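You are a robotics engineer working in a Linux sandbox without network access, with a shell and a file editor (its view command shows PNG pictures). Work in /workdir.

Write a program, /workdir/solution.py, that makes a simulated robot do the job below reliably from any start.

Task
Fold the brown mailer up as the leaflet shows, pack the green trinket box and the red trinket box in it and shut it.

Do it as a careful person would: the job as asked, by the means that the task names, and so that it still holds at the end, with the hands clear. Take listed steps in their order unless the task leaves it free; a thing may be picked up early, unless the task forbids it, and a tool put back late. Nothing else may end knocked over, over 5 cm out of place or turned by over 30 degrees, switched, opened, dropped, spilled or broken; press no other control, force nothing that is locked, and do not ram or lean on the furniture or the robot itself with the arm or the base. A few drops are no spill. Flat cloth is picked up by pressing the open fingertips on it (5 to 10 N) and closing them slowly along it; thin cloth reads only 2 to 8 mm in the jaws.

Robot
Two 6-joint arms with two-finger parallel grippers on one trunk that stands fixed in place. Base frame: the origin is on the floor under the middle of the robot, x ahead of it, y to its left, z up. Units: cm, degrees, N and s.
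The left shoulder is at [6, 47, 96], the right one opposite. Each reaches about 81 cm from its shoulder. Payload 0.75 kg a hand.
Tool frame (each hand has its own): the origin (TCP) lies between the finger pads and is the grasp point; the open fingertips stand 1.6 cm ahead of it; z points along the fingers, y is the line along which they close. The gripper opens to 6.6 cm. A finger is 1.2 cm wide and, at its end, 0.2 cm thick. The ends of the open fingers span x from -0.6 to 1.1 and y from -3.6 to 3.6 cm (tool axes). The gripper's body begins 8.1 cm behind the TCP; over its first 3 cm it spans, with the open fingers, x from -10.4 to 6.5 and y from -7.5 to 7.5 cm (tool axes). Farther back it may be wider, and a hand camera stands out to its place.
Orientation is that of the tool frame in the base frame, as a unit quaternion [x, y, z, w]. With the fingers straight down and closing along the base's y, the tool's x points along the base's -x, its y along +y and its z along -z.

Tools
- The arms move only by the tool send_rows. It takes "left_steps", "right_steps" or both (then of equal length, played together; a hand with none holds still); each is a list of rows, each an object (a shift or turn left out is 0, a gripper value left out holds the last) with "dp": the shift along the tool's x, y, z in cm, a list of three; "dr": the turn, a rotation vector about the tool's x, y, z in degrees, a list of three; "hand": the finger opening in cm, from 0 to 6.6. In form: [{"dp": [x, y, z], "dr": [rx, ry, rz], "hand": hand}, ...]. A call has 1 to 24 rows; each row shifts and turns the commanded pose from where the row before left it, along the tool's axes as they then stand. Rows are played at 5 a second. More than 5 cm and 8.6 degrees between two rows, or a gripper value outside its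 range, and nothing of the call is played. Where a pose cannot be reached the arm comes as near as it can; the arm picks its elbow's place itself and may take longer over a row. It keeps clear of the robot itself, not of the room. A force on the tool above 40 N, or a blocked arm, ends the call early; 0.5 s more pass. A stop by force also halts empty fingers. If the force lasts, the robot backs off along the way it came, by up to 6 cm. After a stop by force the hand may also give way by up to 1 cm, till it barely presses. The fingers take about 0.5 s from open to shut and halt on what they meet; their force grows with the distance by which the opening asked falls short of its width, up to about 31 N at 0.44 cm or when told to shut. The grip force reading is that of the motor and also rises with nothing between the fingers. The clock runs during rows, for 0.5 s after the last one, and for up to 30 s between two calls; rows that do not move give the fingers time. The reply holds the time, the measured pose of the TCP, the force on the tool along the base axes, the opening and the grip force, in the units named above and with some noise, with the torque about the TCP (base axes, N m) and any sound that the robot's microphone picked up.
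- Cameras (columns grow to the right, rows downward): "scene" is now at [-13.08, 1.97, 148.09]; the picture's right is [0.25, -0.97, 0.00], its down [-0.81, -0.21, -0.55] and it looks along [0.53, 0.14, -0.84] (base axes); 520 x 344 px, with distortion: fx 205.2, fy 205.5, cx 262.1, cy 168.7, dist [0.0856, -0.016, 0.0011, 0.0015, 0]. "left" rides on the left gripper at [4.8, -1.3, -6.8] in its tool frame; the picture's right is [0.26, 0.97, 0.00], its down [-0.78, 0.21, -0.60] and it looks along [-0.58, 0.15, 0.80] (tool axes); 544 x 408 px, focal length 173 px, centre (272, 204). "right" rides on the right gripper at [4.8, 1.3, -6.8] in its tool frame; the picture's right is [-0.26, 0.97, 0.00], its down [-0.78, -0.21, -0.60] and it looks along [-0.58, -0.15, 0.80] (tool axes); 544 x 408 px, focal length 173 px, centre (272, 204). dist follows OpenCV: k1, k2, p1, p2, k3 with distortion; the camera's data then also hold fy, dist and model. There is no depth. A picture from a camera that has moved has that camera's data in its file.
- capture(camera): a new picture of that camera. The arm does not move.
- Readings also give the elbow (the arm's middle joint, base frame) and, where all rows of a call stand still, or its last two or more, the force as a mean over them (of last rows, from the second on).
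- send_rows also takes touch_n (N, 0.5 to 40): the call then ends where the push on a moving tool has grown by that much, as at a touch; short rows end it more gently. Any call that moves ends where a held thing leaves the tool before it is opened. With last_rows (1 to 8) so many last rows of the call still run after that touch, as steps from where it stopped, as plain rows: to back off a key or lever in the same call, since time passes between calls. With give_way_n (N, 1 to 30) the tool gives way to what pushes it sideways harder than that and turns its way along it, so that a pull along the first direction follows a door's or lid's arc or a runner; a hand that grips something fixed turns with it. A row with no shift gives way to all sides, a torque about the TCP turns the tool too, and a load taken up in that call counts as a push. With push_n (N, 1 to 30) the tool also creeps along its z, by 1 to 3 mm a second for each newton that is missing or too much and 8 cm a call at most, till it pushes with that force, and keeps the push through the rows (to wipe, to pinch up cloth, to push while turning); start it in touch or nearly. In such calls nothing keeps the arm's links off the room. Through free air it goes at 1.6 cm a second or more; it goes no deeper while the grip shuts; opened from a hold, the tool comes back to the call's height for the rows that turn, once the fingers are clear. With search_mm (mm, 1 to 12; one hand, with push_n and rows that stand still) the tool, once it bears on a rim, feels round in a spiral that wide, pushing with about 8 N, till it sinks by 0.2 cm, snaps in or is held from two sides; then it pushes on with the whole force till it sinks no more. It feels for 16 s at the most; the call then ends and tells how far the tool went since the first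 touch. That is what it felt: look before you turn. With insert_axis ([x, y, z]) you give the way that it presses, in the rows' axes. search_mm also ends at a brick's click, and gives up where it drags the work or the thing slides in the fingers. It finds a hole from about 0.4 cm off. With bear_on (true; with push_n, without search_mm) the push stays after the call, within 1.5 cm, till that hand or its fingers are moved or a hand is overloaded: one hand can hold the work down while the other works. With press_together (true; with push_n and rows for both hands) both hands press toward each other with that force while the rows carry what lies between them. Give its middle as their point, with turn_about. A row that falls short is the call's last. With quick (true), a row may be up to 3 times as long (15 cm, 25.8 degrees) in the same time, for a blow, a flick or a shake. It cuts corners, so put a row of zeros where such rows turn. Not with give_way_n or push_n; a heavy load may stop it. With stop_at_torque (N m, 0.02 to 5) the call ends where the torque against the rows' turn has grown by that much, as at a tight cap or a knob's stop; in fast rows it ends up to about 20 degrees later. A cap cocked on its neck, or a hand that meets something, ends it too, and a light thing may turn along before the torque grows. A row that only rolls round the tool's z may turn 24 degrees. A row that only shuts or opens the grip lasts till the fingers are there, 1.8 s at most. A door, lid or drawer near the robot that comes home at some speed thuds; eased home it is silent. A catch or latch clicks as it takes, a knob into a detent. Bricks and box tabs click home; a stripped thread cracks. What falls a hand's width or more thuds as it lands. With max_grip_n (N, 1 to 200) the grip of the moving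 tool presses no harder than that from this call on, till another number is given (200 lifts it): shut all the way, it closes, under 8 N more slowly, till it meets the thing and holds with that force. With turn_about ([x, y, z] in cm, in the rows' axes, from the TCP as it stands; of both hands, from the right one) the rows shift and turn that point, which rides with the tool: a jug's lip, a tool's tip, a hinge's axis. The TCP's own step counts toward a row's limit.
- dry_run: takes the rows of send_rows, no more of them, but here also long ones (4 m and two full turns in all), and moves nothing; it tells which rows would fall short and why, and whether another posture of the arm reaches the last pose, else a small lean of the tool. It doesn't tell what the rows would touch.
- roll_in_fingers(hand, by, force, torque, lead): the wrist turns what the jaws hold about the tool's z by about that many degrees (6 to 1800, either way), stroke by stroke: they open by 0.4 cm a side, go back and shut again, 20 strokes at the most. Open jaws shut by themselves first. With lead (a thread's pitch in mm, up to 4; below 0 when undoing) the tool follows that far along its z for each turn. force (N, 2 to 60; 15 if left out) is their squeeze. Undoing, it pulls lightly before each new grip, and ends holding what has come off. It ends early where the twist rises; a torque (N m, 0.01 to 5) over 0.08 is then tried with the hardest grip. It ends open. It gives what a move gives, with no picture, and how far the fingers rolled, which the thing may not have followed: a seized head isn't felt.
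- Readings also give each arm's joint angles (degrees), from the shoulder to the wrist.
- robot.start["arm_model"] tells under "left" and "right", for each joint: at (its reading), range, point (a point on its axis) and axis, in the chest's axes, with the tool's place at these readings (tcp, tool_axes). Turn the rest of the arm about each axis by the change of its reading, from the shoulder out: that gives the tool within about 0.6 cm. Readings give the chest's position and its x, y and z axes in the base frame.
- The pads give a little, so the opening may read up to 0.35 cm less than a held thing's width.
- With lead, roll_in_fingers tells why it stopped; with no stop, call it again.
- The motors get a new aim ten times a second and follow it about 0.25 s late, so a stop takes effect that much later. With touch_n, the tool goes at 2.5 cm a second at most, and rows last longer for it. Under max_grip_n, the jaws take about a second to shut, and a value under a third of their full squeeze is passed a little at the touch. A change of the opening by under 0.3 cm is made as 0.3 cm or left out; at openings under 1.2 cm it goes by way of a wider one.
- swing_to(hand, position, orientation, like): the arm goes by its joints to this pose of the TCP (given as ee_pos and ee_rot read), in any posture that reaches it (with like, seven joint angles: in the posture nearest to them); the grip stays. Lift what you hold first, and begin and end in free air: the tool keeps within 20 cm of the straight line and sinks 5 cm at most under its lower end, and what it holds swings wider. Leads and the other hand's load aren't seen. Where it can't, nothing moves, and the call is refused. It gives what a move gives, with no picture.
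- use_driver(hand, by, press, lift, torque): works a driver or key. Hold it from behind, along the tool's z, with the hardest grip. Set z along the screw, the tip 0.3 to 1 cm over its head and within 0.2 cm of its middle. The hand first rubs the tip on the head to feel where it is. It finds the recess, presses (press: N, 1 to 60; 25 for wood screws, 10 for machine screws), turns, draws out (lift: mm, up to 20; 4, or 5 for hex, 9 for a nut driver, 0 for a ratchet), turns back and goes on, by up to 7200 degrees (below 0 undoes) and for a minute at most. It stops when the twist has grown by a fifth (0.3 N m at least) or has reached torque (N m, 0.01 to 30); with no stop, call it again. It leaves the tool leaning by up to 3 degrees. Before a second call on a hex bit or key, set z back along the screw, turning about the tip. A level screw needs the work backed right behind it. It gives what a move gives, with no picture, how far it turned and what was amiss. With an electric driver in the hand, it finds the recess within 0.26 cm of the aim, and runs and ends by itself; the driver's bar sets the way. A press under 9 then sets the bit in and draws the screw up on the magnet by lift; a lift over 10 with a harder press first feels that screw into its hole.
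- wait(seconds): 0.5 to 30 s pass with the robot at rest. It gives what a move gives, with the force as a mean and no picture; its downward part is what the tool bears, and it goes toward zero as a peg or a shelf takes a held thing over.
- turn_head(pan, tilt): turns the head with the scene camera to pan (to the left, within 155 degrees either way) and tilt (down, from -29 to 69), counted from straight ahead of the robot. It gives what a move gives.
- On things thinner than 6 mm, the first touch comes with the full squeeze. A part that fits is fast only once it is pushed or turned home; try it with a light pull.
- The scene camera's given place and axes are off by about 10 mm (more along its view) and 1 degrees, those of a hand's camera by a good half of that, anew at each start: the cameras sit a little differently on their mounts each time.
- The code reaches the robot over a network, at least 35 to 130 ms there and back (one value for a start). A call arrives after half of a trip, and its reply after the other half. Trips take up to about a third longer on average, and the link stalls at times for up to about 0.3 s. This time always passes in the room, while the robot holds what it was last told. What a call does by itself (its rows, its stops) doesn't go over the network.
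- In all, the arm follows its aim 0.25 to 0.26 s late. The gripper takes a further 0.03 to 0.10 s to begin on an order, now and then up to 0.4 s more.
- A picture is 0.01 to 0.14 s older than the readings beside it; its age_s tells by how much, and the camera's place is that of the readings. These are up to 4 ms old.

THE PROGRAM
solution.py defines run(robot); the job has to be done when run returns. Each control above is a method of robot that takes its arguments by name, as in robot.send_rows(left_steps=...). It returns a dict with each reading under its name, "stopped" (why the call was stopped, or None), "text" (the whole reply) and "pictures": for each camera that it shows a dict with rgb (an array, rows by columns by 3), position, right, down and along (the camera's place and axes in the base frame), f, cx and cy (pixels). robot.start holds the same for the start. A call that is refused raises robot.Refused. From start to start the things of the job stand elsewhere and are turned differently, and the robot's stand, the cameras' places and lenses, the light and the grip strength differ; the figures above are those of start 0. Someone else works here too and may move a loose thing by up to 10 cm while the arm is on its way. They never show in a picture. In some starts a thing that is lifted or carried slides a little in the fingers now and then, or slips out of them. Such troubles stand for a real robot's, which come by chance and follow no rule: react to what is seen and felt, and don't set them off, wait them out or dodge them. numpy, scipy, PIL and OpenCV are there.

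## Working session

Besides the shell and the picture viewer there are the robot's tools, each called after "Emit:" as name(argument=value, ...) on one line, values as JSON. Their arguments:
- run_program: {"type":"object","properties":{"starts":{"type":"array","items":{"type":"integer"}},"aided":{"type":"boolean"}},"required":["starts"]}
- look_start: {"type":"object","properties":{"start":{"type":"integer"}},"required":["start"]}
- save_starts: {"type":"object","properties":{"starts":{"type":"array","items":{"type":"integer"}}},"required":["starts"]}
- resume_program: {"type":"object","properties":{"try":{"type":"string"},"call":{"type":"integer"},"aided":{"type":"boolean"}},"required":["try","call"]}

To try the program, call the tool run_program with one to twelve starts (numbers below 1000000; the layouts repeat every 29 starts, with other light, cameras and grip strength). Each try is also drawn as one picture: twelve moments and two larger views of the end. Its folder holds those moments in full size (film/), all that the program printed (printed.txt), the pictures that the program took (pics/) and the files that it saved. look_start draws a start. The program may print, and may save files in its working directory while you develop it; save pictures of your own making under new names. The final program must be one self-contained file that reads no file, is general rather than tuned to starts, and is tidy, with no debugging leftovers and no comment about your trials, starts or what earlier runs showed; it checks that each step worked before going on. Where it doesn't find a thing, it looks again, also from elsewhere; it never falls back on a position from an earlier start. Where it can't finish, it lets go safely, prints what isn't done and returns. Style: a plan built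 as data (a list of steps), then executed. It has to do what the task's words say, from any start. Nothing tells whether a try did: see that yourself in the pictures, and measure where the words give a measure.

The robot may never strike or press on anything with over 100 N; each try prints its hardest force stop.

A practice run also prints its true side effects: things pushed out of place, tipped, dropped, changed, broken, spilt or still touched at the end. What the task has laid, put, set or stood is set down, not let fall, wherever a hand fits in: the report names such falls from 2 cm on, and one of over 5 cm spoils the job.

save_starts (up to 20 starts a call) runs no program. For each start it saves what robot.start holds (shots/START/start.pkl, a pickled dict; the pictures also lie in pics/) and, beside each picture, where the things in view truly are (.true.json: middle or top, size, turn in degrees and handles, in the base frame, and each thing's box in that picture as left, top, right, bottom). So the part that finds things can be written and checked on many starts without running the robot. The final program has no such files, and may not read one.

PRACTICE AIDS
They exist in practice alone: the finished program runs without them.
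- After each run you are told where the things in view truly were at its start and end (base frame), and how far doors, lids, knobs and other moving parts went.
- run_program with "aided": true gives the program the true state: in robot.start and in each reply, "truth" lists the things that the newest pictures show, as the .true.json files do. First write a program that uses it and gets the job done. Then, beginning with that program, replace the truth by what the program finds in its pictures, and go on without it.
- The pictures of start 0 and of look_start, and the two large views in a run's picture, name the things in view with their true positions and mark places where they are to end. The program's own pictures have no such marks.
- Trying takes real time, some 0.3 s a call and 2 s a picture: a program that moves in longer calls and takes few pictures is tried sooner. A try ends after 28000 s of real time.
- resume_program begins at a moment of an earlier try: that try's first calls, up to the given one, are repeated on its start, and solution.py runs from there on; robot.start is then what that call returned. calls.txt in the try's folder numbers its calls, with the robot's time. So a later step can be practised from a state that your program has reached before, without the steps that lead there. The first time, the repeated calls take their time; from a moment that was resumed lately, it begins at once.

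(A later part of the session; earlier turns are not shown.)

```bash
cd /workdir/v2 && cat shift.py pack.py board.py
```

```text
def clearance(w, m):
    """How far the mailer is from the other things, and its floor from hanging over the table's edge. Once its walls stand, it also leaves the board's own place free."""
    X = cloud_of(m)[0]; point, normal = w.edge; floor = rectangle(m.pos, m.yaw, 8.3, 5.6)
    boxes = [box for name, box in w.things.items() if name != 'platform' and name not in w.packed]
    if w.board_home and all(rolled_in(m, side) for side in 'lr'): boxes.append((*w.board_home[:2], BOARD - [1.5, 1.5, 0]))
    return min(((floor - point) @ normal).min() + 1.5, *(box_gap((X - centre) @ axes, half).min() for centre, axes, half in boxes))
def slide_path(w, goal):
    """Places from the mailer's own to the goal (x, y, yaw) that are clear of other things, or None."""
    m = w.m; start = np.r_[m.pos[:2], m.yaw]; first = clearance(w, m)
    for bulge in sorted(itertools.product((0, -3, 3, -6), (0, -3, 3, 6), (0, -15, 15)), key=lambda b: np.linalg.norm(b * np.array([1, 1, 0.25]))):
        length = np.linalg.norm((abs(goal - start) + 2 * np.abs(bulge)) * [1, 1, 0.25]); steps = np.linspace(0, 1, math.ceil(length / 2.2) + 1)
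        path = [m.placed(*(start + (goal - start) * t + 4 * t * (1 - t) * np.array(bulge))) for t in steps]
        if all(clearance(w, place) > min(0.9, first - 0.3 + t * length / 8) for place, t in zip(path[1:], steps[1:])): return path
    return None

DRAG_SPOTS = {'left': ((-5, 0), (-5, 8.3), (-11, 0), (0, 15), (-5, -8.3), (-5, 18)), 'right': ((6, -3), (11, 0), (10.5, -8.2), (16.5, -2), (5, -8.5), (6, 8.3))}
def drag_options(a, path):
    """The fingertips bear on the flat blank, or on the top of a finished side wall."""
    side = a.h[0]; walled = rolled_in(path[0], side); touch = [n for n in NAMES if n[0] == side and n[1] != 'w'] if walled else (*NAMES, 'table')
    spots = [(hand_of(side) * 8.05, y, 5.55) for y in (0, -2, -3.5)] if walled else [(x, y, THICK / 2) for x, y in DRAG_SPOTS[a.h]]
    def make(spot, axes):
        marks = [Mark(place.at('floor', *spot) - lowest(axes(place), 0) * UP, axes(place), 0, place, touch) for place in path]
        return [Mark(marks[0].p + 3 * UP, marks[0].R, 0, path[0])] + marks
    for spot, (lean, R) in itertools.product(spots, attitudes((0, 14, 28), 180) if walled else attitudes((0, 14, 28, 40), 90)):
        axes = lambda place, R=R: place.R @ R if walled else R
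        effort = max(reach_cost(a, place.at('floor', *spot), axes(place)) for place in (path[0], path[-1]))
        if effort < 3: yield option((lean / 35) ** 2 + 0.05 * max(0, 12 - math.hypot(*spot)), a, make, spot, axes, counted=effort)
def drag(rig, w, path):
    """A fingertip of each hand presses on the mailer and slides it."""
    stroke = choose_pair(rig, w, drag_options(rig.right, path), lambda a, stroke: drag_options(a, path), in_step=True); describe(w, stroke); pair = stroke, stroke.hold; force, level = 8.0, {}
    for own in pair:
        a, k = own.arm, own.marks[1]; (begin if own is stroke else approach)(rig, w, own)
        rig.move(a, [(k.p + 0.7 * UP, k.R)], speed=1.0); rig.move(a, [(k.p, k.R, None, -5 * UP)], speed=0.4); bear_down(rig, a, force); level[a] = a.pose()[0][2] + 0.05
    for i in range(2, len(stroke.marks)):
        plans = {}
        for own in pair:
            a, k = own.arm, own.marks[i]; a.planted = False; step = k.p - own.marks[i - 1].p
            plans[a] = rig.rows(a, [(np.r_[k.p[:2], min(a.pose()[0][2], level[a])], k.R, None, force * (0.5 * step / max(np.linalg.norm(step), 0.5) - UP))], 0.7)
        n = max(map(len, plans.values())); rig.play({a: stretched(rows, n) for a, rows in plans.items()}); trace(rig, rig.left, 'drag'); trace(rig, rig.right, 'drag', True)
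    for own in pair: withdraw(rig, own.arm, 4 * UP)
def carry(rig, w, path):
    """One hand takes the mailer by its front wall and slides it."""
    def make(x, side, flip):
        marks = [Mark(place.at('F', x, -9.0), place.axes('F') @ rot([0, 0, side]) @ frame([0, 1, 0], y=[0, 0, flip]), 3.0, place, ('F',)) for place in path]
        first, last = marks[0], marks[-1]
        return [Mark(first.p - 4.5 * first.R[:, 2], first.R, 3.0, path[0]), *marks, Mark(last.p - 4.5 * last.R[:, 2], last.R, 3.0, path[-1])]
    spots = (-2.4, 2.4) if any(rolled_in(w.m, side) for side in 'lr') else (-2.4, 2.4, -5, 5)
    stroke = choose(w, [option(abs(x) / 10 + (side / 30) ** 2, a, make, x, side, flip) for a, x, side, flip in itertools.product(rig.arms, spots, (0, 20, -20, 35, -35), (1, -1))])
    a, marks = stroke.arm, stroke.marks; describe(w, stroke); begin(rig, w, stroke); take(rig, a, marks[1]); trace(rig, a, 'grip')
    rig.move(a, [(k.p + 0.15 * UP, k.R) for k in marks[2:-1]], speed=1.2, turn=3); rig.move(a, [(marks[-2].p, marks[-2].R)]); rig.settle(a, 0.2, 2); trace(rig, a, 'carried', True); release(rig, a, 3.0, 5)
def slide(rig, w, path):
    """Slide the mailer along the path, as far as the hands get in one go."""
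    means = (carry, drag) if all(rolled_in(w.m, side) for side in 'lr') else (carry,) if w.m['F'] > 55 else (drag,)
    for part, by in itertools.product((path, path[:len(path) // 2 + 1], path[:3]), means):
        with contextlib.suppress(NoRoom):
            by(rig, w, part); w.m, w.things = part[-1], w.having(part[-1]).things; return
    raise Trouble('the mailer cannot be slid')

HOMES = {'blank': (40, 10, -75), 'walls': (36.5, 2, -86), 'box': (37, 2, -86), 'lid': (36, 3, -80)}
PLACES = np.array(list(itertools.product(np.arange(28.5, 45, 1.5), np.arange(-2.5, 23, 1.5), np.arange(-104, -34, 6))))
def remoteness(place, other): return np.linalg.norm((np.asarray(place) - other) * [1.2, 1, 0.2], axis=-1)
def shapes_before(m, steps):
    """The mailer's shape as each of the steps will find it."""
    return list(itertools.accumulate(steps[:-1], lambda shape, step: shape.copy(**step.result), initial=m))
def hardship(rig, w, steps, m):
    """How hard the steps are with the mailer lying so: the worst cost, and much more for each one from the first that can't be done."""
    worst = 0.0
    for i, (step, shape) in enumerate(zip(steps, shapes_before(m, steps))):
        try: worst = max(worst, step.plan(rig, w.having(shape), *step.subject).cost) if step.plan else worst
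        except NoRoom: return worst + 20 * (len(steps) - i)
    return worst
def better_place(rig, w, steps):
    """The way to a place where the hands can do these steps, or None if the mailer may as well stay."""
    lowest_shape = w.m.copy(B=17) if 17 < w.m['B'] < 60 else w.m; here = np.r_[w.m.pos[:2], w.m.yaw]
    best, path, tried = hardship(rig, w, steps, w.m) - 0.5 + 10 * (clearance(w, lowest_shape) < 0.3), None, [here]; log('  here %.1f' % best)
    for place in PLACES[np.argsort(remoteness(PLACES, HOMES[steps[0].stage]) + 0.1 * remoteness(PLACES, here))]:
        if best < 4.2 + 0.35 * len(tried) or len(tried) > 12: break
        if remoteness(tried, place).min() < 2.2 or clearance(w, lowest_shape.placed(*place)) < 1.2: continue
        way = slide_path(w, place); tried.append(place); cost = hardship(rig, w, steps, way[-1]) if way else np.inf; log('  place', fmt(place), '%.1f' % cost)
        if cost < best: best, path = cost, way
    return path

COLOURS = 'green', 'red'
def yaw_of(axes): return math.degrees(math.atan2(axes[1, 0], axes[0, 0]))
def in_mailer(w, p): return bool((abs((p - w.m.pos) @ w.m.R)[:2] < [6.5, 4.5]).all())
def ground_under(w, p):
    """The height of what a trinket box at p stands on."""
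    centre, axes, half = w.things['board']
    return TABLE_Z + (THICK if in_mailer(w, p) else 2 * half[2] * (abs((p - centre) @ axes) < half)[:2].all())
def spot_trinket(w, name, v, near, reach, **options):
    """How well a view shows a trinket box near a place, and that box."""
    for reach in (reach, 1.5): score, near, yaw = find_trinket(v, name, np.r_[near[:2], ground_under(w, near) + 2 * TRINKET[2]], reach, **options)
    log('    trinket', name, '%.2f' % score, against_truth(w, name, near - TRINKET[2] * UP, yaw))
    return score, (near - TRINKET[2] * UP, Rz(yaw), TRINKET)
def spot_packed(w, views):
    """Note where the packed trinket boxes stand."""
    for name in w.packed:
        boxes = [box for score, box in (spot_trinket(w, name, v, w.m.pos, 6) for v in views if v.arm) if score > SURE and in_mailer(w, box[0])]
        if boxes: w.things[name] = np.mean([box[0] for box in boxes], 0), *boxes[0][1:]
def spot_board(w, v, near, reach):
    """Whether a view shows the board near a place."""
    score, top, yaw = find_board(v, w.m, near, reach); log('    board %.2f' % score, fmt(top), yaw); seen = score > (0.5 if np.linalg.norm((top - near)[:2]) < 1.5 else 0.68)
    if seen or 'board' not in w.things: w.things['board'] = top - BOARD[2] * UP, Rz(yaw), BOARD
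    return seen
def look_down_on(rig, w, centre):
    """The right hand's view of a place, with the left hand out of its way."""
    a = rig.right; toward = SH[a.h] - centre; azimuth = math.degrees(math.atan2(toward[1], toward[0]))
    if np.linalg.norm((rig.left.pose()[0] - centre)[:2]) < 12: stand_by(rig, w, rig.left)
    views = [((turn / 40) ** 2 + ((elevation - 68) / 20) ** 2 + ((distance - 20) / 8) ** 2, azimuth + turn, elevation, distance)
             for turn, elevation, distance in itertools.product((0, -25, -50), (45, 52, 60, 68, 76), (20, 25, 30))]
    go_and_see(rig, w, a, centre, views, 2.0); v = hand_view(rig, a); keep_view(w, v)
    return v
def see_upside_down(rig, w, name):
    """A trinket box that has fallen on one of the mailer's walls may lie upside down inside."""
    score, top, yaw = find_underside(look_down_on(rig, w, w.m.pos), w.m.at('floor', 0, 0, THICK / 2 + 2 * TRINKET[2]), 6); log('    underside %.2f' % score, fmt((top - w.m.pos) @ w.m.R))
    if score < 1.6 or w.m['F'] < 80 or not in_mailer(w, top): raise Trouble('the %s trinket box is nowhere to be seen' % name)
    return top - TRINKET[2] * UP, Rz(yaw), TRINKET
def see_trinket(rig, w, name):
    """Find a trinket box from close by. If it isn't there, look in the mailer and, with the head's camera, all round."""
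    near = expected = w.things[name][0]; set_in_mailer = in_mailer(w, near) and name not in w.fallen
    for turn in range(5):
        v = look_down_on(rig, w, near)
        if not in_mailer(w, near): spot_board(w, v, w.things['board'][0], 6)
        score, box = spot_trinket(w, name, v, near, 1.5 if set_in_mailer and not turn else 14)
        if score > SURE or (score > 0.7 and set_in_mailer and np.linalg.norm(box[0] - expected) < 1.2):
            w.things[name] = box; near, last = box[0], near
            if np.linalg.norm((near - last)[:2]) < 6: break
        elif turn == 1 and w.m['F'] > 80: near = w.m.pos
        else:
            stand_by(rig, w, rig.right); near = spot_trinket(w, name, head_view(rig), near, 15 + 5 * turn)[1][0]
    else: w.things[name] = see_upside_down(rig, w, name)
    if in_mailer(w, w.things[name][0]): w.packed.add(name)

SURE, GRASP_DEPTH = 1.3, 1.25
def grasp_axes(yaw, side, forward, flip): return Rz(yaw) @ rot([0, side, 0]) @ rot([forward, 0, 0]) @ frame(-UP, y=[flip, 0, 0])
def free_slot(w, name):
    """Where along the mailer's floor a trinket box is to stand."""
    for other in w.packed - {name}:
        centre, axes, half = w.things[other]; x = (centre - w.m.pos) @ w.m.R[:, 0]
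        return -np.sign(x) * np.clip(abs(w.m.R[:, 0] @ axes) @ half + 3.8 - abs(x), 1.5, 3.6)
    return 3.15
def pack_options(rig, w, name):
    """Take a trinket box across its short side and stand it on the mailer's floor. Jaws that come askew straighten it about half. Inside, they lean off the wall."""
    m, slot = w.m, free_slot(w, name); centre, axes, half = w.things[name]; walls = ('li', 'ri', 'lt', 'rt'); inside = name in w.packed
    wide, above, touch = (5.4, 7.2, ('floor', *walls, *w.packed)) if inside else (6.6, 3.5, (name, 'board', 'table'))
    def make(heading, skew, side, forward, flip):
        R, S = grasp_axes(heading + skew, side, forward, flip), grasp_axes(m.yaw + skew / 2, side / 2 - 1.7 * slot, forward, flip); ahead = 0.025 * forward
        p = centre + Rz(heading)[:, 1] * ahead + (half[2] - GRASP_DEPTH) * UP; to = m.at('floor', slot, 0.3 + ahead, THICK / 2 + 2 * half[2] - GRASP_DEPTH + 0.2)
        return [Mark(p - R[:, 2] + (above - 1) * UP, R, wide, m), Mark(p, R, wide, m, touch), Mark(p + (above + 0.5) * UP, R, 4.4, m, (name,)),
                Mark(to + 7.2 * UP - 1.5 * m.R[:, 1], S, 4.4, m), Mark(to + 4 * UP - 0.4 * m.R[:, 1], S, 4.4, m, walls), Mark(to, S, 5.1, m, ('floor', *walls, *w.packed))]
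    for a, skew, side, forward, turn, flip in itertools.product(rig.arms, (0,) if inside else (0, 12, -12, 22, -22), (0, 7, -7, 13, -13), (0, 10, 15, 21, 28, 35), (0, 180), (1, -1)):
        heading = yaw_of(axes) + turn; effort = reach_cost(a, centre, grasp_axes(heading + skew, side, forward, flip))
        if effort < 3: yield option((skew / 20) ** 2 + (side / 11) ** 2 + (forward / 35) ** 2, a, make, heading, skew, side, forward, flip, counted=effort)
def check_trinket(rig, w, a, name):
    """See with the hand's camera that a trinket box stands where it was last seen."""
    centre, axes, _ = w.things[name]; v = hand_view(rig, a); keep_view(w, v); score, box = spot_trinket(w, name, v, centre, 1.5, yaws=yaw_of(axes) + np.array([-6, 0, 6]))
    if score < 0.8 or np.linalg.norm(box[0] - centre) > 0.7 or abs(box[1][:, 0] @ axes[:, 1]) > sind(9): raise Moved('the %s trinket box has moved' % name)
    return box[0] - centre
def set_down(rig, a, p, R):
    """Lower what the jaws hold till it stands, and open them a little."""
    rig.move(a, [(p + 0.7 * UP, R)], speed=1.0); rig.settle(a); rig.move(a, [(p, R, None, -3 * UP)], speed=0.3); trace(rig, a, 'down', True)
    if a.opening < 3.5: raise Slipped('the trinket box has slipped out')
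    a.goal, a.gripping, wider = a.q.copy(), False, min(6.6, a.opening + 0.8); rig.move(a, [(*a.pose(), wider)]); rig.grip(a, wider, max_grip_n=200)
def fetch(rig, w, stroke, name):
    """Carry a trinket box to its place. If the hand is held up on the way, it takes it back."""
    a, marks = stroke.arm, stroke.marks; begin(rig, w, stroke); shift = 0 if name in w.packed else check_trinket(rig, w, a, name); grasp, S = marks[1].p + shift, marks[-1].R
    centre, axes, half = w.things.pop(name); slot = w.m.at('floor', free_slot(w, name), 0.3, THICK / 2 + half[2]); w.packed.discard(name)
    try:
        rig.move(a, [(grasp, marks[1].R)], speed=1.0); rig.settle(a, 0.2, 2); rig.grip(a, 0, max_grip_n=20); rig.grip(a, 0); trace(rig, a, 'grip', True)
        if not 3.7 < a.opening < 5.6: raise Trouble('the jaws missed the %s trinket box' % name)
        a.gripping = True; w.fallen.add(name); rig.move(a, [(marks[2].p, marks[2].R)], speed=1.2); a.held = S.T @ (slot - marks[-1].p), S.T @ w.m.R, half
        travel(rig, w, a, stroke.postures[3].q); rig.settle(a); trace(rig, a, 'over', True); SABOTAGE(rig, a)
        if a.opening < 3.5: raise Slipped('the trinket box has slipped out')
        rig.move(a, [(marks[4].p, S)], speed=1.0); set_down(rig, a, marks[5].p, S); w.fallen.discard(name); rig.move(a, [(k.p, S) for k in marks[4:2:-1]], speed=1.5)
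    except Trouble:
        if a.gripping: rig.grip(a, 0)
        if a.gripping and a.opening > 3.5:
            withdraw(rig, a, max(0, TABLE_Z + 9 - a.pose()[0][2]) * UP); travel(rig, w, a, stroke.postures[2].q); set_down(rig, a, grasp, marks[1].R); withdraw(rig, a, 6 * UP)
        raise
    finally:
        p = a.pose()[0]; w.things[name] = (np.r_[p[:2], ground_under(w, p) + half[2]], w.m.R, half) if a.held else (centre, axes, half); a.held = None
def pack(rig, w, stroke):
    """Pack a trinket box that can be grasped, or else draw one nearer. One that has fallen into the mailer is set in its place, if the jaws fit round it."""
    waiting = sorted(set(COLOURS) - (w.packed - w.fallen), key=lambda name: (name not in w.fallen, np.linalg.norm(w.things[name][0] - SH['right'])))
    for limit in (5.5, 9.0):
        for name in waiting:
            see_trinket(rig, w, name); inside = name in w.packed
            if inside and name not in w.fallen: return
            if inside: w.fallen.discard(name)
            for stroke in strokes(w, pack_options(rig, w, name), limit=limit):
                describe(w, stroke); fetch(rig, w, stroke, name); see_trinket(rig, w, name); return
            if inside: return
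        for names in (riders(w, name) for name in waiting):
            shift = way_to_park(w, names); log('    nearer', names, fmt(shift))
            if np.linalg.norm(shift) > 1.5: return slide_things(rig, w, names, shift)
    raise NoRoom('the trinket boxes are out of reach')

def stray(w, name):
    """The shift that takes a packed trinket box from under the lid's wings and tuck flap. It is zero if the box is clear of them."""
    centre, axes, half = w.things[name]; x, y, _ = (centre - w.m.pos) @ w.m.R; wide, deep, _ = abs(w.m.R.T @ axes) @ half
    over = np.array([abs(x) + wide - 6.45, deep - y - 4.65, 0])
    return w.m.R @ (np.maximum(over + 0.8, 0) * [-np.sign(x), 1, 0]) * (over.max() > 0)
def lid_has_room(w): return w.m['L'] > 14 or not any(stray(w, name).any() for name in w.packed)
def nudge_options(rig, w):
    name = max(w.packed, key=lambda name: np.linalg.norm(stray(w, name))); m, (centre, _, half), shift = w.m, w.things[name], stray(w, name)
    def make(spot, R):
        p = spot - lowest(R, 0) * UP
        return [Mark(p - 5 * R[:, 2], R, 0, m), Mark(p, R, 0, m, w.packed), Mark(p + shift, R, 0, m, w.packed)]
    for a, inward, (lean, R) in itertools.product(rig.arms, (0.4, 1.2), attitudes((0, 14, 28, 40), 45)):
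        spot = centre + half[2] * UP + inward * unit(shift); effort = reach_cost(a, spot, R)
        if effort < 3: yield option((lean / 35) ** 2 + inward / 3, a, make, spot, R, counted=effort)
def plan_nudge(rig, w): return choose_pair(rig, w, nudge_options(rig, w), box_holds(w.m))
def nudge(rig, w, stroke):
    """The shut fingers press on a trinket box and draw it off the wall, while the other hand holds the mailer down."""
    a, (_, first, last) = stroke.arm, stroke.marks; hold_down(rig, w, stroke.hold, 14); approach(rig, w, stroke); way = unit(last.p - first.p)
    rig.move(a, [(first.p + 0.7 * UP, first.R)], speed=1.0); rig.settle(a); rig.move(a, [(first.p, first.R, None, -4.5 * UP)], speed=0.4); trace(rig, a, 'on', True)
    for force in np.arange(1.0, 6, 0.8):
        rig.move(a, [(last.p, last.R, None, force * way - 4.5 * UP)], speed=0.4); trace(rig, a, 'nudged %.1f' % force, True)
        if (last.p - a.pose()[0]) @ way < 0.2: break
    withdraw(rig, a, 1.5 * UP, 1.5 * UP - 4 * last.R[:, 2]); let_go(rig, stroke.hold)

PARKING = np.array([51.5, -21.5])
SHIFTS = np.array(list(itertools.product(np.arange(-30, 31.0), np.arange(-36, 25.0), [0])))
def riders(w, name):
    """What goes along when a thing is slid: the board with all that stands on it, or a trinket box alone."""
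    carried = ['board'] + [colour for colour in COLOURS if ground_under(w, w.things[colour][0]) > TABLE_Z + 0.5]
    return carried if name in carried else [name]
def berth(w, names, shift):
    """How far these things keep from the mailer and from the other loose things while they are slid."""
    grid = np.array(list(itertools.product(np.linspace(-1, 1, 5), np.linspace(-1, 1, 5), [-0.8])))
    X = np.vstack([cloud_of(w.m)[0]] + [centre + grid * half @ axes.T for name, (centre, axes, half) in w.things.items() if name in ('board', *COLOURS) and name not in names])
    return min(box_gap((X - centre - t * shift) @ axes * [1, 1, 0.5], half).min() for centre, axes, half in map(w.things.get, names) for t in np.linspace(0, 1, 7))
def way_to_park(w, names):
    """The shift that brings the trinket boxes nearest to where they are easy to grasp, and leaves them well on the table."""
    point, normal = w.edge; least = min(1.0, berth(w, names, np.zeros(3)) - 0.2)
    inside = np.min([(w.things[name][0] + SHIFTS - point) @ normal - (5 if name == 'board' else 3.5) for name in names], 0)
    off = np.max([np.linalg.norm((w.things[name][0] + SHIFTS)[:, :2] - PARKING, axis=1) for name in names[1:] or names], 0)
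    shifts = SHIFTS[np.argsort(off + 0.15 * np.linalg.norm(SHIFTS, axis=1) + 100 * (inside < 0))[:200]]
    return next((shift for shift in shifts if berth(w, names, shift) > least), np.zeros(3))
def slide_options(rig, w, names, shift, turn):
    """Fingers that lean the way they go would dig in, so they may do so only a little. Where both tips can bear, they stand apart to steer the thing."""
    pivot = w.things[names[0]][0]; steps = np.linspace(0, 1, math.ceil(np.linalg.norm(shift) / 4) + 1)
    leans = [(lean, R, 2.0 * (abs(R[2, 1]) < 0.01)) for lean, R in attitudes((0, 15, 28, 38, 46), 30) if lean < 30 or R[:, 2] @ unit(shift) < 0.1]
    def make(spot, R, opening):
        marks = [Mark(pivot + t * shift + Rz(t * turn) @ (spot - pivot) - lowest(R, opening) * UP, Rz(t * turn) @ R, opening, w.m) for t in steps]
        return [Mark(marks[0].p + 3 * UP, R, opening, w.m), *marks]
    for a, (centre, _, half), share, (lean, R, opening) in itertools.product(rig.arms, map(w.things.get, names[1:] or names), (0, 0.5), leans):
        spot = centre + half[2] * UP + share * min(half[:2]) * unit((SH[a.h] - centre) * [1, 1, 0])
        effort = max(reach_cost(a, spot, R), reach_cost(a, spot + shift, Rz(turn) @ R)); aside = abs(np.cross(spot - pivot, unit(shift))[2])
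        if effort < 4: yield option((lean / 35) ** 2 + 1.2 * share + aside / 8 + 0.8 * (opening == 0), a, make, spot, R, opening, counted=effort)
def slide_things(rig, w, names, shift, turn=0.0):
    """The shut fingers press on the top of one of these things and slide them, as far as the hand gets in one go."""
    bare = w.having(w.m); bare.things = {name: box for name, box in w.things.items() if name not in names}
    for share in (1, 0.7, 0.4):
        for stroke in strokes(bare, slide_options(rig, w, names, share * shift, share * turn)):
            a, (first, *rest) = stroke.arm, stroke.marks[1:]; describe(w, stroke); begin(rig, w, stroke)
            rig.move(a, [(first.p + 0.7 * UP, first.R)], speed=1.0); rig.settle(a); rig.move(a, [(first.p, first.R, None, -5.5 * UP)], speed=0.4); trace(rig, a, 'on', True)
            if abs(a.pose()[0][2] - first.p[2]) > 0.6: raise Moved('the fingers did not land on it')
            rig.move(a, [(k.p, k.R, None, 2.2 * unit(shift) - 5.5 * UP) for k in rest], speed=0.8, turn=3); trace(rig, a, 'drawn', True); withdraw(rig, a, 4 * UP)
            for name in names:
                centre, axes, half = w.things[name]; w.things[name] = centre + share * shift, Rz(share * turn) @ axes, half
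            return
    raise NoRoom('the hands cannot slide the ' + names[0])
def park(rig, w, stroke):
    """Slide the board to where it is out of the mailer's way and the trinket boxes are within easy reach."""
    w.board_home = w.board_home or w.things['board']; names = riders(w, 'board'); shift = way_to_park(w, names); log('    park', fmt(shift))
    try:
        if np.linalg.norm(shift) > 2.5: slide_things(rig, w, names, shift)
    except Trouble as trouble: log('  TROUBLE', trouble); recover(rig, w)
    for name in COLOURS: see_trinket(rig, w, name)
    w.parked = np.linalg.norm(way_to_park(w, riders(w, 'board'))) <= 2.5
def board_astray(w):
    """The shift and the turn that would take the board back to where it was."""
    (centre, axes, _), (home, home_axes, _) = w.things['board'], w.board_home
    return (home - centre) * [1, 1, 0], (yaw_of(home_axes @ axes.T) + 45) % 90 - 45
def board_is_back(w):
    if not w.board_home: return True
    shift, turn = board_astray(w); return np.linalg.norm(shift) < 3.2 and abs(turn) < 22
def see_board(rig, w):
    """Find the board from close by. If it isn't there, look all round with the head's camera."""
    near = w.things['board'][0]
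    for _ in range(3):
        if spot_board(w, look_down_on(rig, w, near), near, 7): return
        for a in rig.arms: stand_by(rig, w, a)
        near = find_board(head_view(rig), w.m, w.things['board'][0], 28)[1]
    raise Trouble('the board is nowhere to be seen')
def put_back(rig, w, stroke):
    """Slide the board back, keeping it off the mailer."""
    see_board(rig, w); shift, turn = board_astray(w); names = riders(w, 'board'); log('    astray', fmt(shift), turn)
    if board_is_back(w): return
    shift = max(shift + SHIFTS[np.linalg.norm(SHIFTS, axis=1) < 2.3], key=lambda other: min(berth(w, names, other), 1.2) - 0.2 * np.linalg.norm(other - shift))
    try: slide_things(rig, w, names, shift, turn)
    except Trouble as trouble: log('  TROUBLE', trouble); recover(rig, w)
    see_board(rig, w); log('    astray', *board_astray(w))
```

```bash
cd /workdir/v2 && cat track.py steps.py main.py rec.py
```

```text
def box_corners(centre, axes, half): return centre + (half * np.array(list(itertools.product((-1, 1), repeat=3)))) @ axes.T
def blank_out(w, v):
    """Take no note of where the view shows a packed trinket box."""
    boxes = hull_mask(v, [box_corners(centre, axes, half + 0.4) for centre, axes, half in map(w.things.get, w.packed)])
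    v.kind[..., 1:] *= 1 - boxes[..., None] * (w.m['L'] < 68)
def weigh_pixels(w, v):
    """What each pixel adds (in square cm) where the model covers it: less if it shows no card, more if it does and the table should lie behind."""
    point, normal = w.edge; angles = np.radians(np.arange(0, 360, 6)); ring = w.m.pos + 34 * np.c_[np.cos(angles), np.sin(angles), 0 * angles]
    ring -= np.minimum((ring - point) @ normal - 1, 0)[:, None] * normal; ahead = v.axes[:, 2]; level = ahead * [1, 1, 0]
    ring -= np.minimum((ring - v.eye) @ ahead - 4, 0)[:, None] * level / max(level @ level, 0.05)
    table = hull_mask(v, [ring]) & ~hull_mask(v, [box_corners(centre, axes, half + 0.8) for name, (centre, axes, half) in w.things.items() if name != 'platform' and name not in w.packed])
    v.worth = (v.kind[..., 0] * table - v.kind[..., 1]) * np.float32((w.m.pos - v.eye) @ ahead / v.f[0]) ** 2
def agreement(m, views):
    """How well the mailer's area and contour match the views."""
    total, polygons = 0.0, corners(m)
    for v in views:
        _, u, n, behind = outline(v, m.frames()); trust = 1.0 if v.arm else 0.4
        total += trust * 0.7 * cv2.sumElems(v.worth * draw([v.project(P) for P in polygons], v.worth.shape))[0]
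        if len(u):
            known = sample(v.kind, u + 2.5 * n)[:, :2].sum(1); known = np.where(behind, known, sample(v.kind, u - 2.5 * n)[:, :2].sum(1) * sample(v.kind, u + 2.5 * n)[:, 1] + sample(v.kind, u + 2.5 * n)[:, 0] * 0.5)
            total += trust * (edge_scores(v, u, n, behind, 2)[0].max(1) - 0.35 * np.minimum(known, 1)).sum()
    return total
RANGES = {'F': (0, 110, 5), 'B': (0, 94, 2), 'L': (0, 98, 2.5), 'T': (0, 125, 6), 'e': (-54, 94, 6), 'w': (-6, 94, 6), 'o': (0, 92, 4), 't': (0, 100, 6), 'i': (0, 180, 6)}
def scan(m, name, views, likely):
    """The mailer with the angle of one crease, or the curl of a side flap, that matches the views best. likely: the angles expected, the likeliest first."""
    if name[-1] == 'o' and len(likely) > 1:
        flap = lambda outer, rolled: levelled(m.copy(**{name: outer, name[0] + 't': rolled, name[0] + 'i': 0}))
        shapes = [flap(90, 180)] + [flap(outer, rolled) for outer in range(0, 73, 9) for rolled in range(0, 45 + 3 * outer // 2, 15)]
    else: shapes = [m.copy(**{name: angle}) for angle in np.arange(*RANGES[name[-1]]) if len(likely) > 1 or abs(angle - m[name]) < 30]
    if name == 'L' and likely[0] > 68: shapes += [m.copy(L=angle, T=176 - angle) for angle in np.arange(62, 86, 2.5)]
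    shapes = [m] + [shape for shape in shapes if corners(shape)[IDX[name]][:, 2].min() > TABLE_Z - 0.3]
    return max(shapes, key=lambda shape: agreement(shape, views) - min(abs(shape[name] - angle) + 8 * i for i, angle in enumerate(likely)) / 6)
def held_fast(m):
    """The creases that keep their angle because a side wall is rolled in, or the lid tucked in."""
    sides = [side for side in 'lr' if m[side + 'o'] > 75]
    return [side + part for side in sides for part in ('o', 't', 'i', 'fe', 'be')] + ['F', 'B'][:len(sides)] + ['lw', 'rw'] * int(m['L'] > 68)
def play_of(m):
    """How far each crease may have gone by itself: one that is still flat hardly moves."""
    return {**{name: 2.5 if m[name] else 0.6 for name in NAMES}, **dict.fromkeys(held_fast(m), 0.01)}
def levelled(m):
    """The mailer standing level, with no crease bent the wrong way, those that are nearly flat quite so, and those that are held fast square."""
    angles = np.clip(m.ang, *np.transpose([(0, 0)] + [RANGES[name[-1]][:2] for name in NAMES[1:]])); m = Mailer(m.pos, Rz(m.yaw), angles * (abs(angles) > 2.5))
    for side in 'lr':
        rolled = m[side + 't'] + m[side + 'i']; m[side + 't'] = min(0.82 * rolled, 20 + 0.45 * rolled); m[side + 'i'] = rolled - m[side + 't']
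    return m.copy(**dict.fromkeys(held_fast(m), 90))
def refit(m, views, doubt):
    """The mailer's place by the panels that have stayed as they were, then the angles of the others, then all together."""
    loose = LINEAGE[:, [IDX[name] for name in doubt if len(doubt[name]) > 1]].any(1)
    for v in views: v.eye, v.axes = v.eye0, v.axes0
    m = fit(m, views, play_of(m), (14, 9, 6, 4), (1.5, 5.0), skip=loose)[0]
    for name in sorted(doubt, key=lambda name: (name[-1] != 'o', IDX[name])):
        if name[-1] == 'o' or name not in held_fast(m): m = scan(m, name, views, doubt[name][::-1] if name[-1] not in 'ti' else (m[name],))
    for ear in ('lfe', 'lbe', 'rfe', 'rbe'):
        if m[ear] > 55 and ear not in (*doubt, *held_fast(m)): m = scan(m, ear, views, (m[ear],))
    spread = {**play_of(m), **{name: 2.0 if name[-1] == 'i' else 6.0 for name in doubt if name not in held_fast(m)}}
    m = levelled(fit(m, views, spread, (5, 3, 3))[0])
    return agreement(m, views), mismatch(m, views) + max(0, 160 - sum(v.support for v in views if v.arm)), m, [(v.eye, v.axes) for v in views]
def mismatch(m, views):
    """The area (square cm) at which the mailer and the hands' views disagree."""
    wrong = 0.0
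    for v in views:
        inside = draw([v.project(P) for P in corners(m)], v.worth.shape); rim = around(inside, 2) | around(1 - inside, 2)
        wrong += float((np.maximum(v.worth * (1 - 2.0 * inside), 0) * (1 - rim)).sum())
    return wrong
def track(w, views, doubt):
    """Fit the mailer to the views; if it doesn't match, search farther and doubt more. Returns whether it matches. doubt: {crease: (angle before, angle expected)}."""
    for v in views: weigh_pixels(w, v)
    found = [refit(w.m, views, doubt)]; unsure = {side + 'o': (50, 90) for side in 'lr' if rolled_in(w.m, side) and not seated(w, side)}
    for start in (w.m, w.m.copy(**{name: angles[0] for name, angles in doubt.items()})):
        if found[-1][1] < 45: break
        m = find_mailer(views, find_mailer(views, start, 14, range(-60, 61, 6))[1], 3, range(-6, 7, 2))[1]
        found.append(refit(m, views, {**{name: (m[name],) for name in NAMES[1:]}, **unsure, **doubt}))
    _, wrong, m, cameras = max(found, key=lambda fitted: fitted[0] - 15 * (fitted is not found[0])); w.m = m if wrong < 110 else w.m.placed(*m.pos[:2], m.yaw)
    for v, camera in zip(views, cameras): v.eye, v.axes = camera
    if wrong > 25 or len(found) > 1: log('    mis', [int(mismatch(w.m, [v])) for v in views], len(found))
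    return wrong < 110

Step = collections.namedtuple('Step', 'what stage plan action subject result done')
def side_steps(side, word, stage):
    flap = side + 'o', side + 't', side + 'i'; shape = lambda *angles, **more: dict(zip(flap, angles), **more)
    return [Step('lift the %s side flap off the table' % word, stage, plan_lift, lift, (flap[2], 82), shape(5, 20, 4), lambda w: not lying(w.m, flap[2]) or rolled_in(w.m, side)),
            Step('raise the %s outer wall' % word, stage, plan_lift, lift, (flap[2], 82), shape(35, 30, 5), lambda w: w.m[flap[0]] > 27),
            Step('roll the %s inner wall over the ears' % word, stage, plan_roll, roll_side, (side,), shape(90, 90, 90, F=89, B=88), lambda w: rolled_in(w.m, side)),
            Step('press the %s wall home' % word, stage, plan_seat, seat, (side,), shape(90, 90, 90), lambda w: seated(w, side))]
def ear_step(ear, words, **more):
    return Step('fold the %s ear in' % words, 'walls', plan_ear, fold_ear, (ear,), {ear: 90, **more}, lambda w: w.m[ear] > (74 if ear[1] == 'f' else 79) or w.m[ear[0] + 'o'] > 24)
def wing_step(wing, word):
    return Step('fold the %s lid wing' % word, 'lid', plan_wing, fold_wing, (wing,), {wing: 89}, lambda w: w.m[wing] > 80 or w.m['L'] > 68)
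BOARD_BACK = Step('put the board back', 'lid', None, put_back, (), {}, board_is_back)
PLAN = [Step('draw the board aside', None, None, park, (), {}, lambda w: w.parked or w.tries['draw the board aside'] > 2),
        Step('lift the front wall off the table', 'blank', plan_lift, lift, ('F', 162), dict(F=13), lambda w: not lying(w.m, 'F')),
        Step('raise the front wall', 'blank', plan_lift, lift, ('F', 162), dict(F=85, lfe=-36, rfe=-36), lambda w: w.m['F'] > 62),
        Step('lift a back ear as a handle', 'blank', plan_lift, lift, ('lbe', 172), dict(lbe=13), lambda w: not lying(w.m, 'lbe') or w.m['B'] > 15),
        Step('crease that ear', 'blank', plan_lift, lift, ('lbe', 172), dict(lbe=88), lambda w: w.m['lbe'] > 72 or w.m['B'] > 15),
        Step('raise the back wall', 'blank', plan_back, raise_back, (), dict(B=45), lambda w: w.m['B'] > 36 or w.m['rbe'] > 45),
        ear_step('rbe', 'right back', B=35), ear_step('rfe', 'right front', F=85), ear_step('lfe', 'left front', F=85),
        *side_steps('r', 'right', 'walls'), ear_step('lbe', 'left back'), *side_steps('l', 'left', 'box'),
        *[Step('pack the %s trinket box' % which, 'lid', None, pack, (), {}, lambda w, n=n: len(w.packed - w.fallen) >= n) for n, which in ((1, 'first'), (2, 'second'))],
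        Step('make room for the lid', 'lid', plan_nudge, nudge, (), {}, lambda w: lid_has_room(w) or w.tries['make room for the lid'] > 4),
        wing_step('lw', 'left'), wing_step('rw', 'right'),
        Step('fold the tuck flap', 'lid', plan_tuck, fold_tuck, (), dict(T=36), lambda w: w.m['T'] > 22 or w.m['L'] > 68),
        Step('open the lid again', 'lid', plan_open, open_lid, (), dict(L=2, T=50), lambda w: not 14 < w.m['L'] <= 68),
        Step('tuck the lid in', 'lid', plan_lid, shut_lid, (), dict(L=90, T=89), lambda w: w.m['L'] > 68),
        Step('press the lid shut', 'lid', plan_press, press_lid, (), dict(L=91, T=89), lambda w: w.lid_down and w.m['L'] > 79),
        BOARD_BACK]

def recover(rig, w):
    """Stop pushing, let go of the mailer and draw the hands back from it."""
    near = [a for a in rig.arms if np.linalg.norm(cloud_of(w.m)[0] - a.pose()[0], axis=1).min() < 7 or w.room(Posture(a, a.q, a.opening)) < 1.0]
    for a in rig.arms: a.gripping, a.held = False, None
    with contextlib.suppress(Trouble):
        if near: rig.play({a: [(a.q, min(6.6, a.opening + 1.5) if a.opening > 0.1 else None, np.zeros(3))] * 3 for a in near}, max_grip_n=200)
    for a in near:
        with contextlib.suppress(Trouble): withdraw(rig, a, -6 * a.pose()[1][:, 2])
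def attempt(rig, w, step, ahead, settled):
    """One go at a step, or at sliding the mailer to where the steps ahead can be done. Returns whether the step itself was tried."""
    if not settled:
        path = better_place(rig, w, ahead)
        if path:
            slide(rig, w, path); return False
    stroke = step.plan(rig, w, *step.subject) if step.plan else None
    if stroke: describe(w, stroke)
    heard = rig.clicks
    try: step.action(rig, w, stroke, *step.subject)
    finally: w.clicks[step.subject[0] if step.subject else None] += rig.clicks - heard
    w.m = w.m.copy(**step.result)
    return True
def execute(rig, w, plan):
    while True:
        todo = [step for step in plan if not step.done(w)]
        if not todo: return
        step = todo[0]; checkpoint(rig, w); log('##', step.what, BASE[0] + len(LOG) - 1); before = w.m; settled = w.stage == step.stage; w.tries[step.what] += settled or 0.4
        if w.tries[step.what] > 9: raise Trouble('could not ' + step.what)
        try:
            if attempt(rig, w, step, [later for later in todo if later.stage == step.stage], settled): w.stage = step.stage
        except NoRoom as trouble:
            log('  NOROOM', trouble); w.stage = None; recover(rig, w)
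        except Trouble as trouble:
            log('  TROUBLE', trouble); recover(rig, w)
        look(rig, w, {name: (before[name], angle) for name, angle in step.result.items()})
        w.failed, w.tried = [] if step.done(w) else w.failed + w.tried, []
        if stop_here(step, w): checkpoint(rig, w); return
def give_up(rig, w, trouble):
    """Let go, and leave the board where it was."""
    print('Giving up:', trouble); log('GIVE UP', traceback.format_exc()); recover(rig, w)
    for _ in range(2):
        with contextlib.suppress(Trouble): execute(rig, w, [BOARD_BACK])
def run(robot):
    resumed(robot); rig, w = Rig(robot), World(Mailer([40, 10, TABLE_Z + THICK / 2], np.eye(3)))
    try:
        if not restore(rig, w): survey(rig, w); look(rig, w, {})
        execute(rig, w, PLAN)
    except Exception as trouble: give_up(rig, w, trouble)
    save_log()
    with_both(rig, w, w.m.pos, lambda a: stand_by(rig, w, a)); left = [step.what for step in PLAN if not step.done(w)]
    print('Not done: ' + '; '.join(left) if left else 'The mailer is folded, packed and shut.')

import pickle, time, traceback, base64, sys
np.set_printoptions(precision=2, suppress=True, linewidth=200)
LOG = []; OUT = []; HEARD = []; WORLD = []; BASE = [0]; LOOKS = []; TRUTH = {}; SEEN = {}; T0 = time.time(); STATES = {}
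RESUME = []; STOP = None; STEPS = [999]; OVERRIDE = False; DETAIL = True
def SABOTAGE(rig, a): pass
def log(*a):
    if not OUT: OUT.append(open('out.txt', 'w', buffering=1))
    print(*a, file=OUT[0])
def record(rig, rep):
    HEARD.extend(l for l in rep.get('text', '').split('\n') if any(x in l.lower() for x in ('sound', 'hear', 'click', 'thud')))
    TRUTH.update({t['name']: dict(t, stamp=len(LOG)) for t in rep.get('truth', [])})
    LOG.append(({k: v for k, v in rep.items() if k not in ('text', 'pictures')}, {a.h: (a.q.copy(), getattr(a, 'goal', None)) for a in rig.arms}))
def save_log():
    log('END calls %d real %.0f s cpu %.0f s' % (len(LOG), time.time() - T0, time.process_time())); pickle.dump(LOG, open('log.pkl', 'wb')); pickle.dump(LOOKS, open('looks.pkl', 'wb')); pickle.dump(STATES, open('states.pkl', 'wb'))
SHORT = {'front wall': 'F', 'back wall': 'B', 'lid': 'L', 'tuck flap': 'T'}
for _s in ('left', 'right'):
    for _n, _a in [('front ear', 'fe'), ('back ear', 'be'), ('outer wall', 'o'), ('wall top', 't'), ('inner wall', 'i'), ('lid wing', 'w')]:
        SHORT[_s + ' ' + _n] = _s[0] + _a
def angles(full=False):
    T = {t['name'].replace('brown mailer', '').strip() or 'floor': t for t in TRUTH.values()}
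    new = {SHORT[n]: t['now'] for n, t in sorted(T.items()) if n in SHORT and abs(t['now'] - (0 if full else SEEN.get(SHORT[n], 0))) > (2.4 if full else 1.4)}; SEEN.update(new)
    s = ' '.join('%s=%.0f' % x for x in new.items())
    if 'floor' in T:
        f = T['floor']; x = np.r_[f['centre'][:2], f['yaw'] / 8, f['tilt'] / 8]
        if full or abs(x - SEEN.get('floor', 0)).max() > 0.12: SEEN['floor'] = x; s += ' |%s %.0f' % (fmt(f['centre'][:2]), f['yaw']) + (' t%d' % f['tilt'] if f['tilt'] else '')
    return s
def fmt(v, k=1): return ' '.join('%.*f' % (k, round(x, k) + 0.0) for x in v)
def trace(rig, a, tag='', shoot=False):
    if not DETAIL and not shoot: return
    ACTED[0] = len(LOG)
    m = WORLD[0].m; p, R = a.pose(); g, G = a.pose(a.goal); o = m.pos * [1, 1, 0] + TABLE_Z * UP
    log('    %s %s%d [%s] e[%s] F[%s] o%.1f g%.0f' % (tag, a.h[0], BASE[0] + len(LOG) - 1, fmt((p - o) @ m.R), fmt((p - g) @ m.R * 10, 0), fmt(a.force @ m.R, 0), a.opening, a.squeeze), angles(), *HEARD); HEARD.clear()
def plain(m): return m.pos.copy(), m.R.copy(), m.ang.copy()
def state_of(rig, w):
    return pickle.dumps(([{k: getattr(a, k) for k in ('zero', 'base', 'tip', 'cam_p', 'cam_R', 'sag', 'side', 'load', 'goal', 'planted', 'cmd')} for a in rig.arms], rig.head, dict(w.__dict__, m=plain(w.m)), [plain(x) for x in LAST]))
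def checkpoint(rig, w): STATES[BASE[0] + len(LOG) - 1] = state_of(rig, w)
def resumed(robot):
    if RESUME: robot.start = robot.wait(seconds=0.5)
def restore(rig, w):
    WORLD[:] = [w]
    if not RESUME: return False
    states = [(c, pickle.loads(base64.b64decode(x))) for c, x in RESUME]
    call, (arms, rig.head, d, last) = min(states, key=lambda s: sum(abs(x['goal'] - a.q).sum() for a, x in zip(rig.arms, s[1][0])))
    BASE[0] = call + 1; w.__dict__.update(d); w.m = Mailer(*d['m']); LAST[:] = [Mailer(*x) for x in last]; w.tries.clear()
    for a, x in zip(rig.arms, arms): a.__dict__.update(x)
    rig.picture('scene')
    return True
def stop_here(step, w):
    STEPS[0] -= 1
    return STEPS[0] <= 0 or STOP and STOP in step.what and step.done(w)
def pack_view(v):
    return dict(png=cv2.imencode('.png', v.rgb)[1], f=v.f, c=v.c, dist=v.dist, eye=v.eye.copy(), axes=v.axes.copy(), info=v.info, hidden=cv2.imencode('.png', v.hidden)[1], h=v.arm and v.arm.h)
def unpack_view(d):
    v = View(dict(rgb=cv2.imdecode(d['png'], 1), f=d['f'][0], fy=d['f'][1], cx=d['c'][0] + 0.5, cy=d['c'][1] + 0.5, dist=d['dist']), d['eye'], d['axes']); v.info = d['info']; v.hidden = cv2.imdecode(d['hidden'], 0); v.arm = d['h']; v.classify()
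    return v
LAST = []; ACTED = [0]
def truth_prior(w, since):
    fresh = [t for t in TRUTH.values() if t['stamp'] >= since]; base = LAST[0].copy() if LAST else w.m.copy(); base.ang = w.m.ang.copy()
    t = true_mailer(fresh, base); m = (LAST[1] if LAST else w.m).copy(); m.ang = t.ang.copy()
    if LAST: m.pos = m.pos + m.R @ LAST[0].R.T @ (t.pos - LAST[0].pos); m.R = t.R @ LAST[0].R.T @ m.R
    return t, m, [SHORT[n] for n in (x['name'].replace('brown mailer', '').strip() for x in fresh) if n in SHORT]
def watched(rig, w, views, doubt, kind, work):
    entry = dict(kind=kind, call=BASE[0] + len(LOG) - 1, views=[pack_view(v) for v in views], m=plain(w.m), doubt=doubt, truth=dict(TRUTH), things=dict(w.things), packed=set(w.packed), edge=w.edge); LOOKS.append(entry)
    before = w.m; ok = work(); entry['got'] = entry['best'] = plain(w.m)
    if kind == 'still': return ok
    if not TRUTH:
        log('  =>' if kind == 'look' else '    glance', *['%s=%.0f' % (n, w.m[n]) for n in NAMES[1:] if (abs(w.m[n]) > 3 if kind == 'look' else abs(w.m[n] - before[n]) > 3)], '|%s %.0f' % (fmt(w.m.pos[:2]), w.m.yaw), [int(v.support) for v in views]); return ok
    t, prior, fresh = truth_prior(w, ACTED[0] + 2 if kind == 'look' else len(LOG) - 5); d = w.m.ang - prior.ang; off = np.r_[(w.m.pos - prior.pos)[:2], w.m.yaw - prior.yaw]; entry['fresh'] = fresh
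    wrong = abs(d).max() > 12 or abs(off * [1, 1, 0.25]).max() > 0.8; support = [int(v.support) for v in views]
    if wrong and OVERRIDE:
        m = fit(prior, views, {'*': 1.5})[0]; m.ang = (m.ang + prior.ang) / 2; w.m = Mailer(m.pos, Rz(m.yaw), m.ang); ok = True
    entry['best'] = w.m.pos.copy(), w.m.R.copy(), prior.ang
    if kind == 'look' and abs(off * [1, 1, 0.25]).max() < 0.8: LAST[:] = t, w.m.copy()
    log('  =>' if kind == 'look' else '    glance', angles(kind == 'look'), '| fit', fmt(off), support, *['%s%+.0f' % (n, x) for n, x in zip(NAMES, d) if abs(x) > 3], 'WRONG' * int(wrong))
    return ok
def against_truth(w, name, c, yaw):
    t = TRUTH.get(name + ' trinket box')
    if not t: return '[%s] %.0f' % (fmt(c), yaw)
    if not LAST: return '[%s] %.0f true [%s] %.0f' % (fmt(c), yaw, fmt(t['centre']), t['yaw'])
    A = LAST[1].R @ LAST[0].R.T; e = LAST[1].pos + A @ (np.array(t['centre']) - LAST[0].pos); e[2] = t['centre'][2]
    return 'err [%s] %.0f in mailer [%s] %.0f tilt %s' % (fmt(c - e), (yaw - t['yaw'] - yaw_of(A) + 90) % 180 - 90, fmt((e - w.m.pos) @ w.m.R), (t['yaw'] + yaw_of(A) - w.m.yaw + 90) % 180 - 90, t.get('tilt'))
def keep_view(w, v): LOOKS.append(dict(kind='trinket', call=BASE[0] + len(LOG) - 1, views=[pack_view(v)], m=plain(w.m), truth=dict(TRUTH), things=dict(w.things)))
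def overlay(v, m, k=2):
    im = cv2.resize(v.rgb, None, fx=k, fy=k, interpolation=cv2.INTER_CUBIC)
    ix, u, n, behind = outline(v, m.frames())
    for p, bh in zip(u, behind): cv2.circle(im, tuple(np.round((p + .5) * k - .5).astype(int).tolist()), 1, (0, 0, 255) if bh else (255, 0, 0), -1)
    return im
def true_mailer(truth, m=None):
    T = {t['name'].replace('brown mailer', '').strip() or 'floor': t for t in truth}
    m = Mailer([0, 0, 0], np.eye(3)) if m is None else m.copy()
    if 'floor' in T: m.pos = np.r_[T['floor']['centre'][:2], TABLE_Z + THICK / 2]; m.R = Rz(T['floor']['yaw'])
    for n, t in T.items():
        if n in SHORT: m[SHORT[n]] = t['now']
    if 'floor' in T and T['floor']['tilt'] == 0:
        fl = [(np.array(t['centre'][:2]), n) for n, t in T.items() if n in SHORT and not np.any(abs(m.ang[LINEAGE[IDX[SHORT[n]]]]) > 1)]
        if len(fl) > 3:
            CEN = dict(F=(0, -8.3), B=(0, 8.3), L=(0, 16.44), T=(0, 24.2), rfe=(10.46, -8.17), rbe=(10.46, 8.17), ro=(11, 0), rt=(13.98, 0), ri=(16.9, 0), rw=(9.13, 16.55))
            CEN.update({'l' + k[1:]: (-x, y) for k, (x, y) in list(CEN.items()) if k[0] == 'r'})
            A = np.array([complex(*CEN[SHORT[n]]) for p, n in fl] + [0]); B = np.array([complex(*p) for p, n in fl] + [complex(*m.pos[:2])])
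            r = ((B - B.mean()) * np.conj(A - A.mean())).sum(); r /= abs(r); c = B.mean() - r * A.mean()
            m.pos[:2] = c.real, c.imag; m.R = Rz(np.degrees(np.angle(r)))
    return m
def describe(w, s):
    m = w.m; k = s.marks[1]; h = s.hold
    log('  plan', s.arm.h, 'cost %.1f gap %.2f z[%s] x[%s]' % (s.cost, s.gap, fmt(k.R[:, 2] @ m.R), fmt(k.R[:, 0] @ m.R)), 'hold [%s] z[%s]' % (fmt((h.marks[-1].p - m.pos) @ m.R), fmt(h.marks[-1].R[:, 2] @ m.R)) if h else '')
def why(w, options, other=None, top=3):
    out = []; fails = {}
    for cost, a, make, counted in options:
        marks = make(); qs = joints_for(a, marks)
        if not qs:
            for i, k in enumerate(marks):
                q = a.solve(k.p, k.R); bad = 'far' if q is None else ','.join('q%d' % j for j in range(6) if not LIMITS[j, 0] <= q[j] <= LIMITS[j, 1])
                if bad: fails[a.h[0] + str(i) + bad] = fails.get(a.h[0] + str(i) + bad, 0) + 1; break
            continue
        P = [Posture(a, q, k.opening) for k, q in zip(marks, qs)]
        G = [(g, i, n) for i, (k, p) in enumerate(zip(marks, P)) for n, g in zip(['table', 'card', 'forearm'] + list(w.things), w.gaps(p, cloud_of(k.m), k.touch))] + [(p.apart(other), i, 'other') for i, (k, p) in enumerate(zip(marks, P)) if other and not k.alone]
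        g, i, n = min(G)
        if n == 'card':
            k = marks[i]; X, own = cloud_of(k.m); f, b = hand_gaps((X - k.p) @ k.R, k.opening); f = np.where([NAMES[j] in k.touch for j in own], 9, f - 0.4); b = b - 0.7
            n = ('finger-' + NAMES[own[f.argmin()]]) if f.min() < b.min() else 'body-' + NAMES[own[b.argmin()]]
        out.append((-min(g, 0.3) * 10 + cost - counted + max(map(strain, qs)), '%s c%.1f s%.1f gap %.2f mark %d %s z[%s] x[%s] last z[%s]' % (a.h, cost - counted, max(map(strain, qs)), g, i, n, fmt(marks[1].R[:, 2] @ w.m.R), fmt(marks[1].R[:, 0] @ w.m.R), fmt(marks[-1].R[:, 2] @ w.m.R))))
    log('  ', len(out), 'reachable;', str(fails)[:100])
    for _, s in sorted(out)[:top]: log('   ', s)
```

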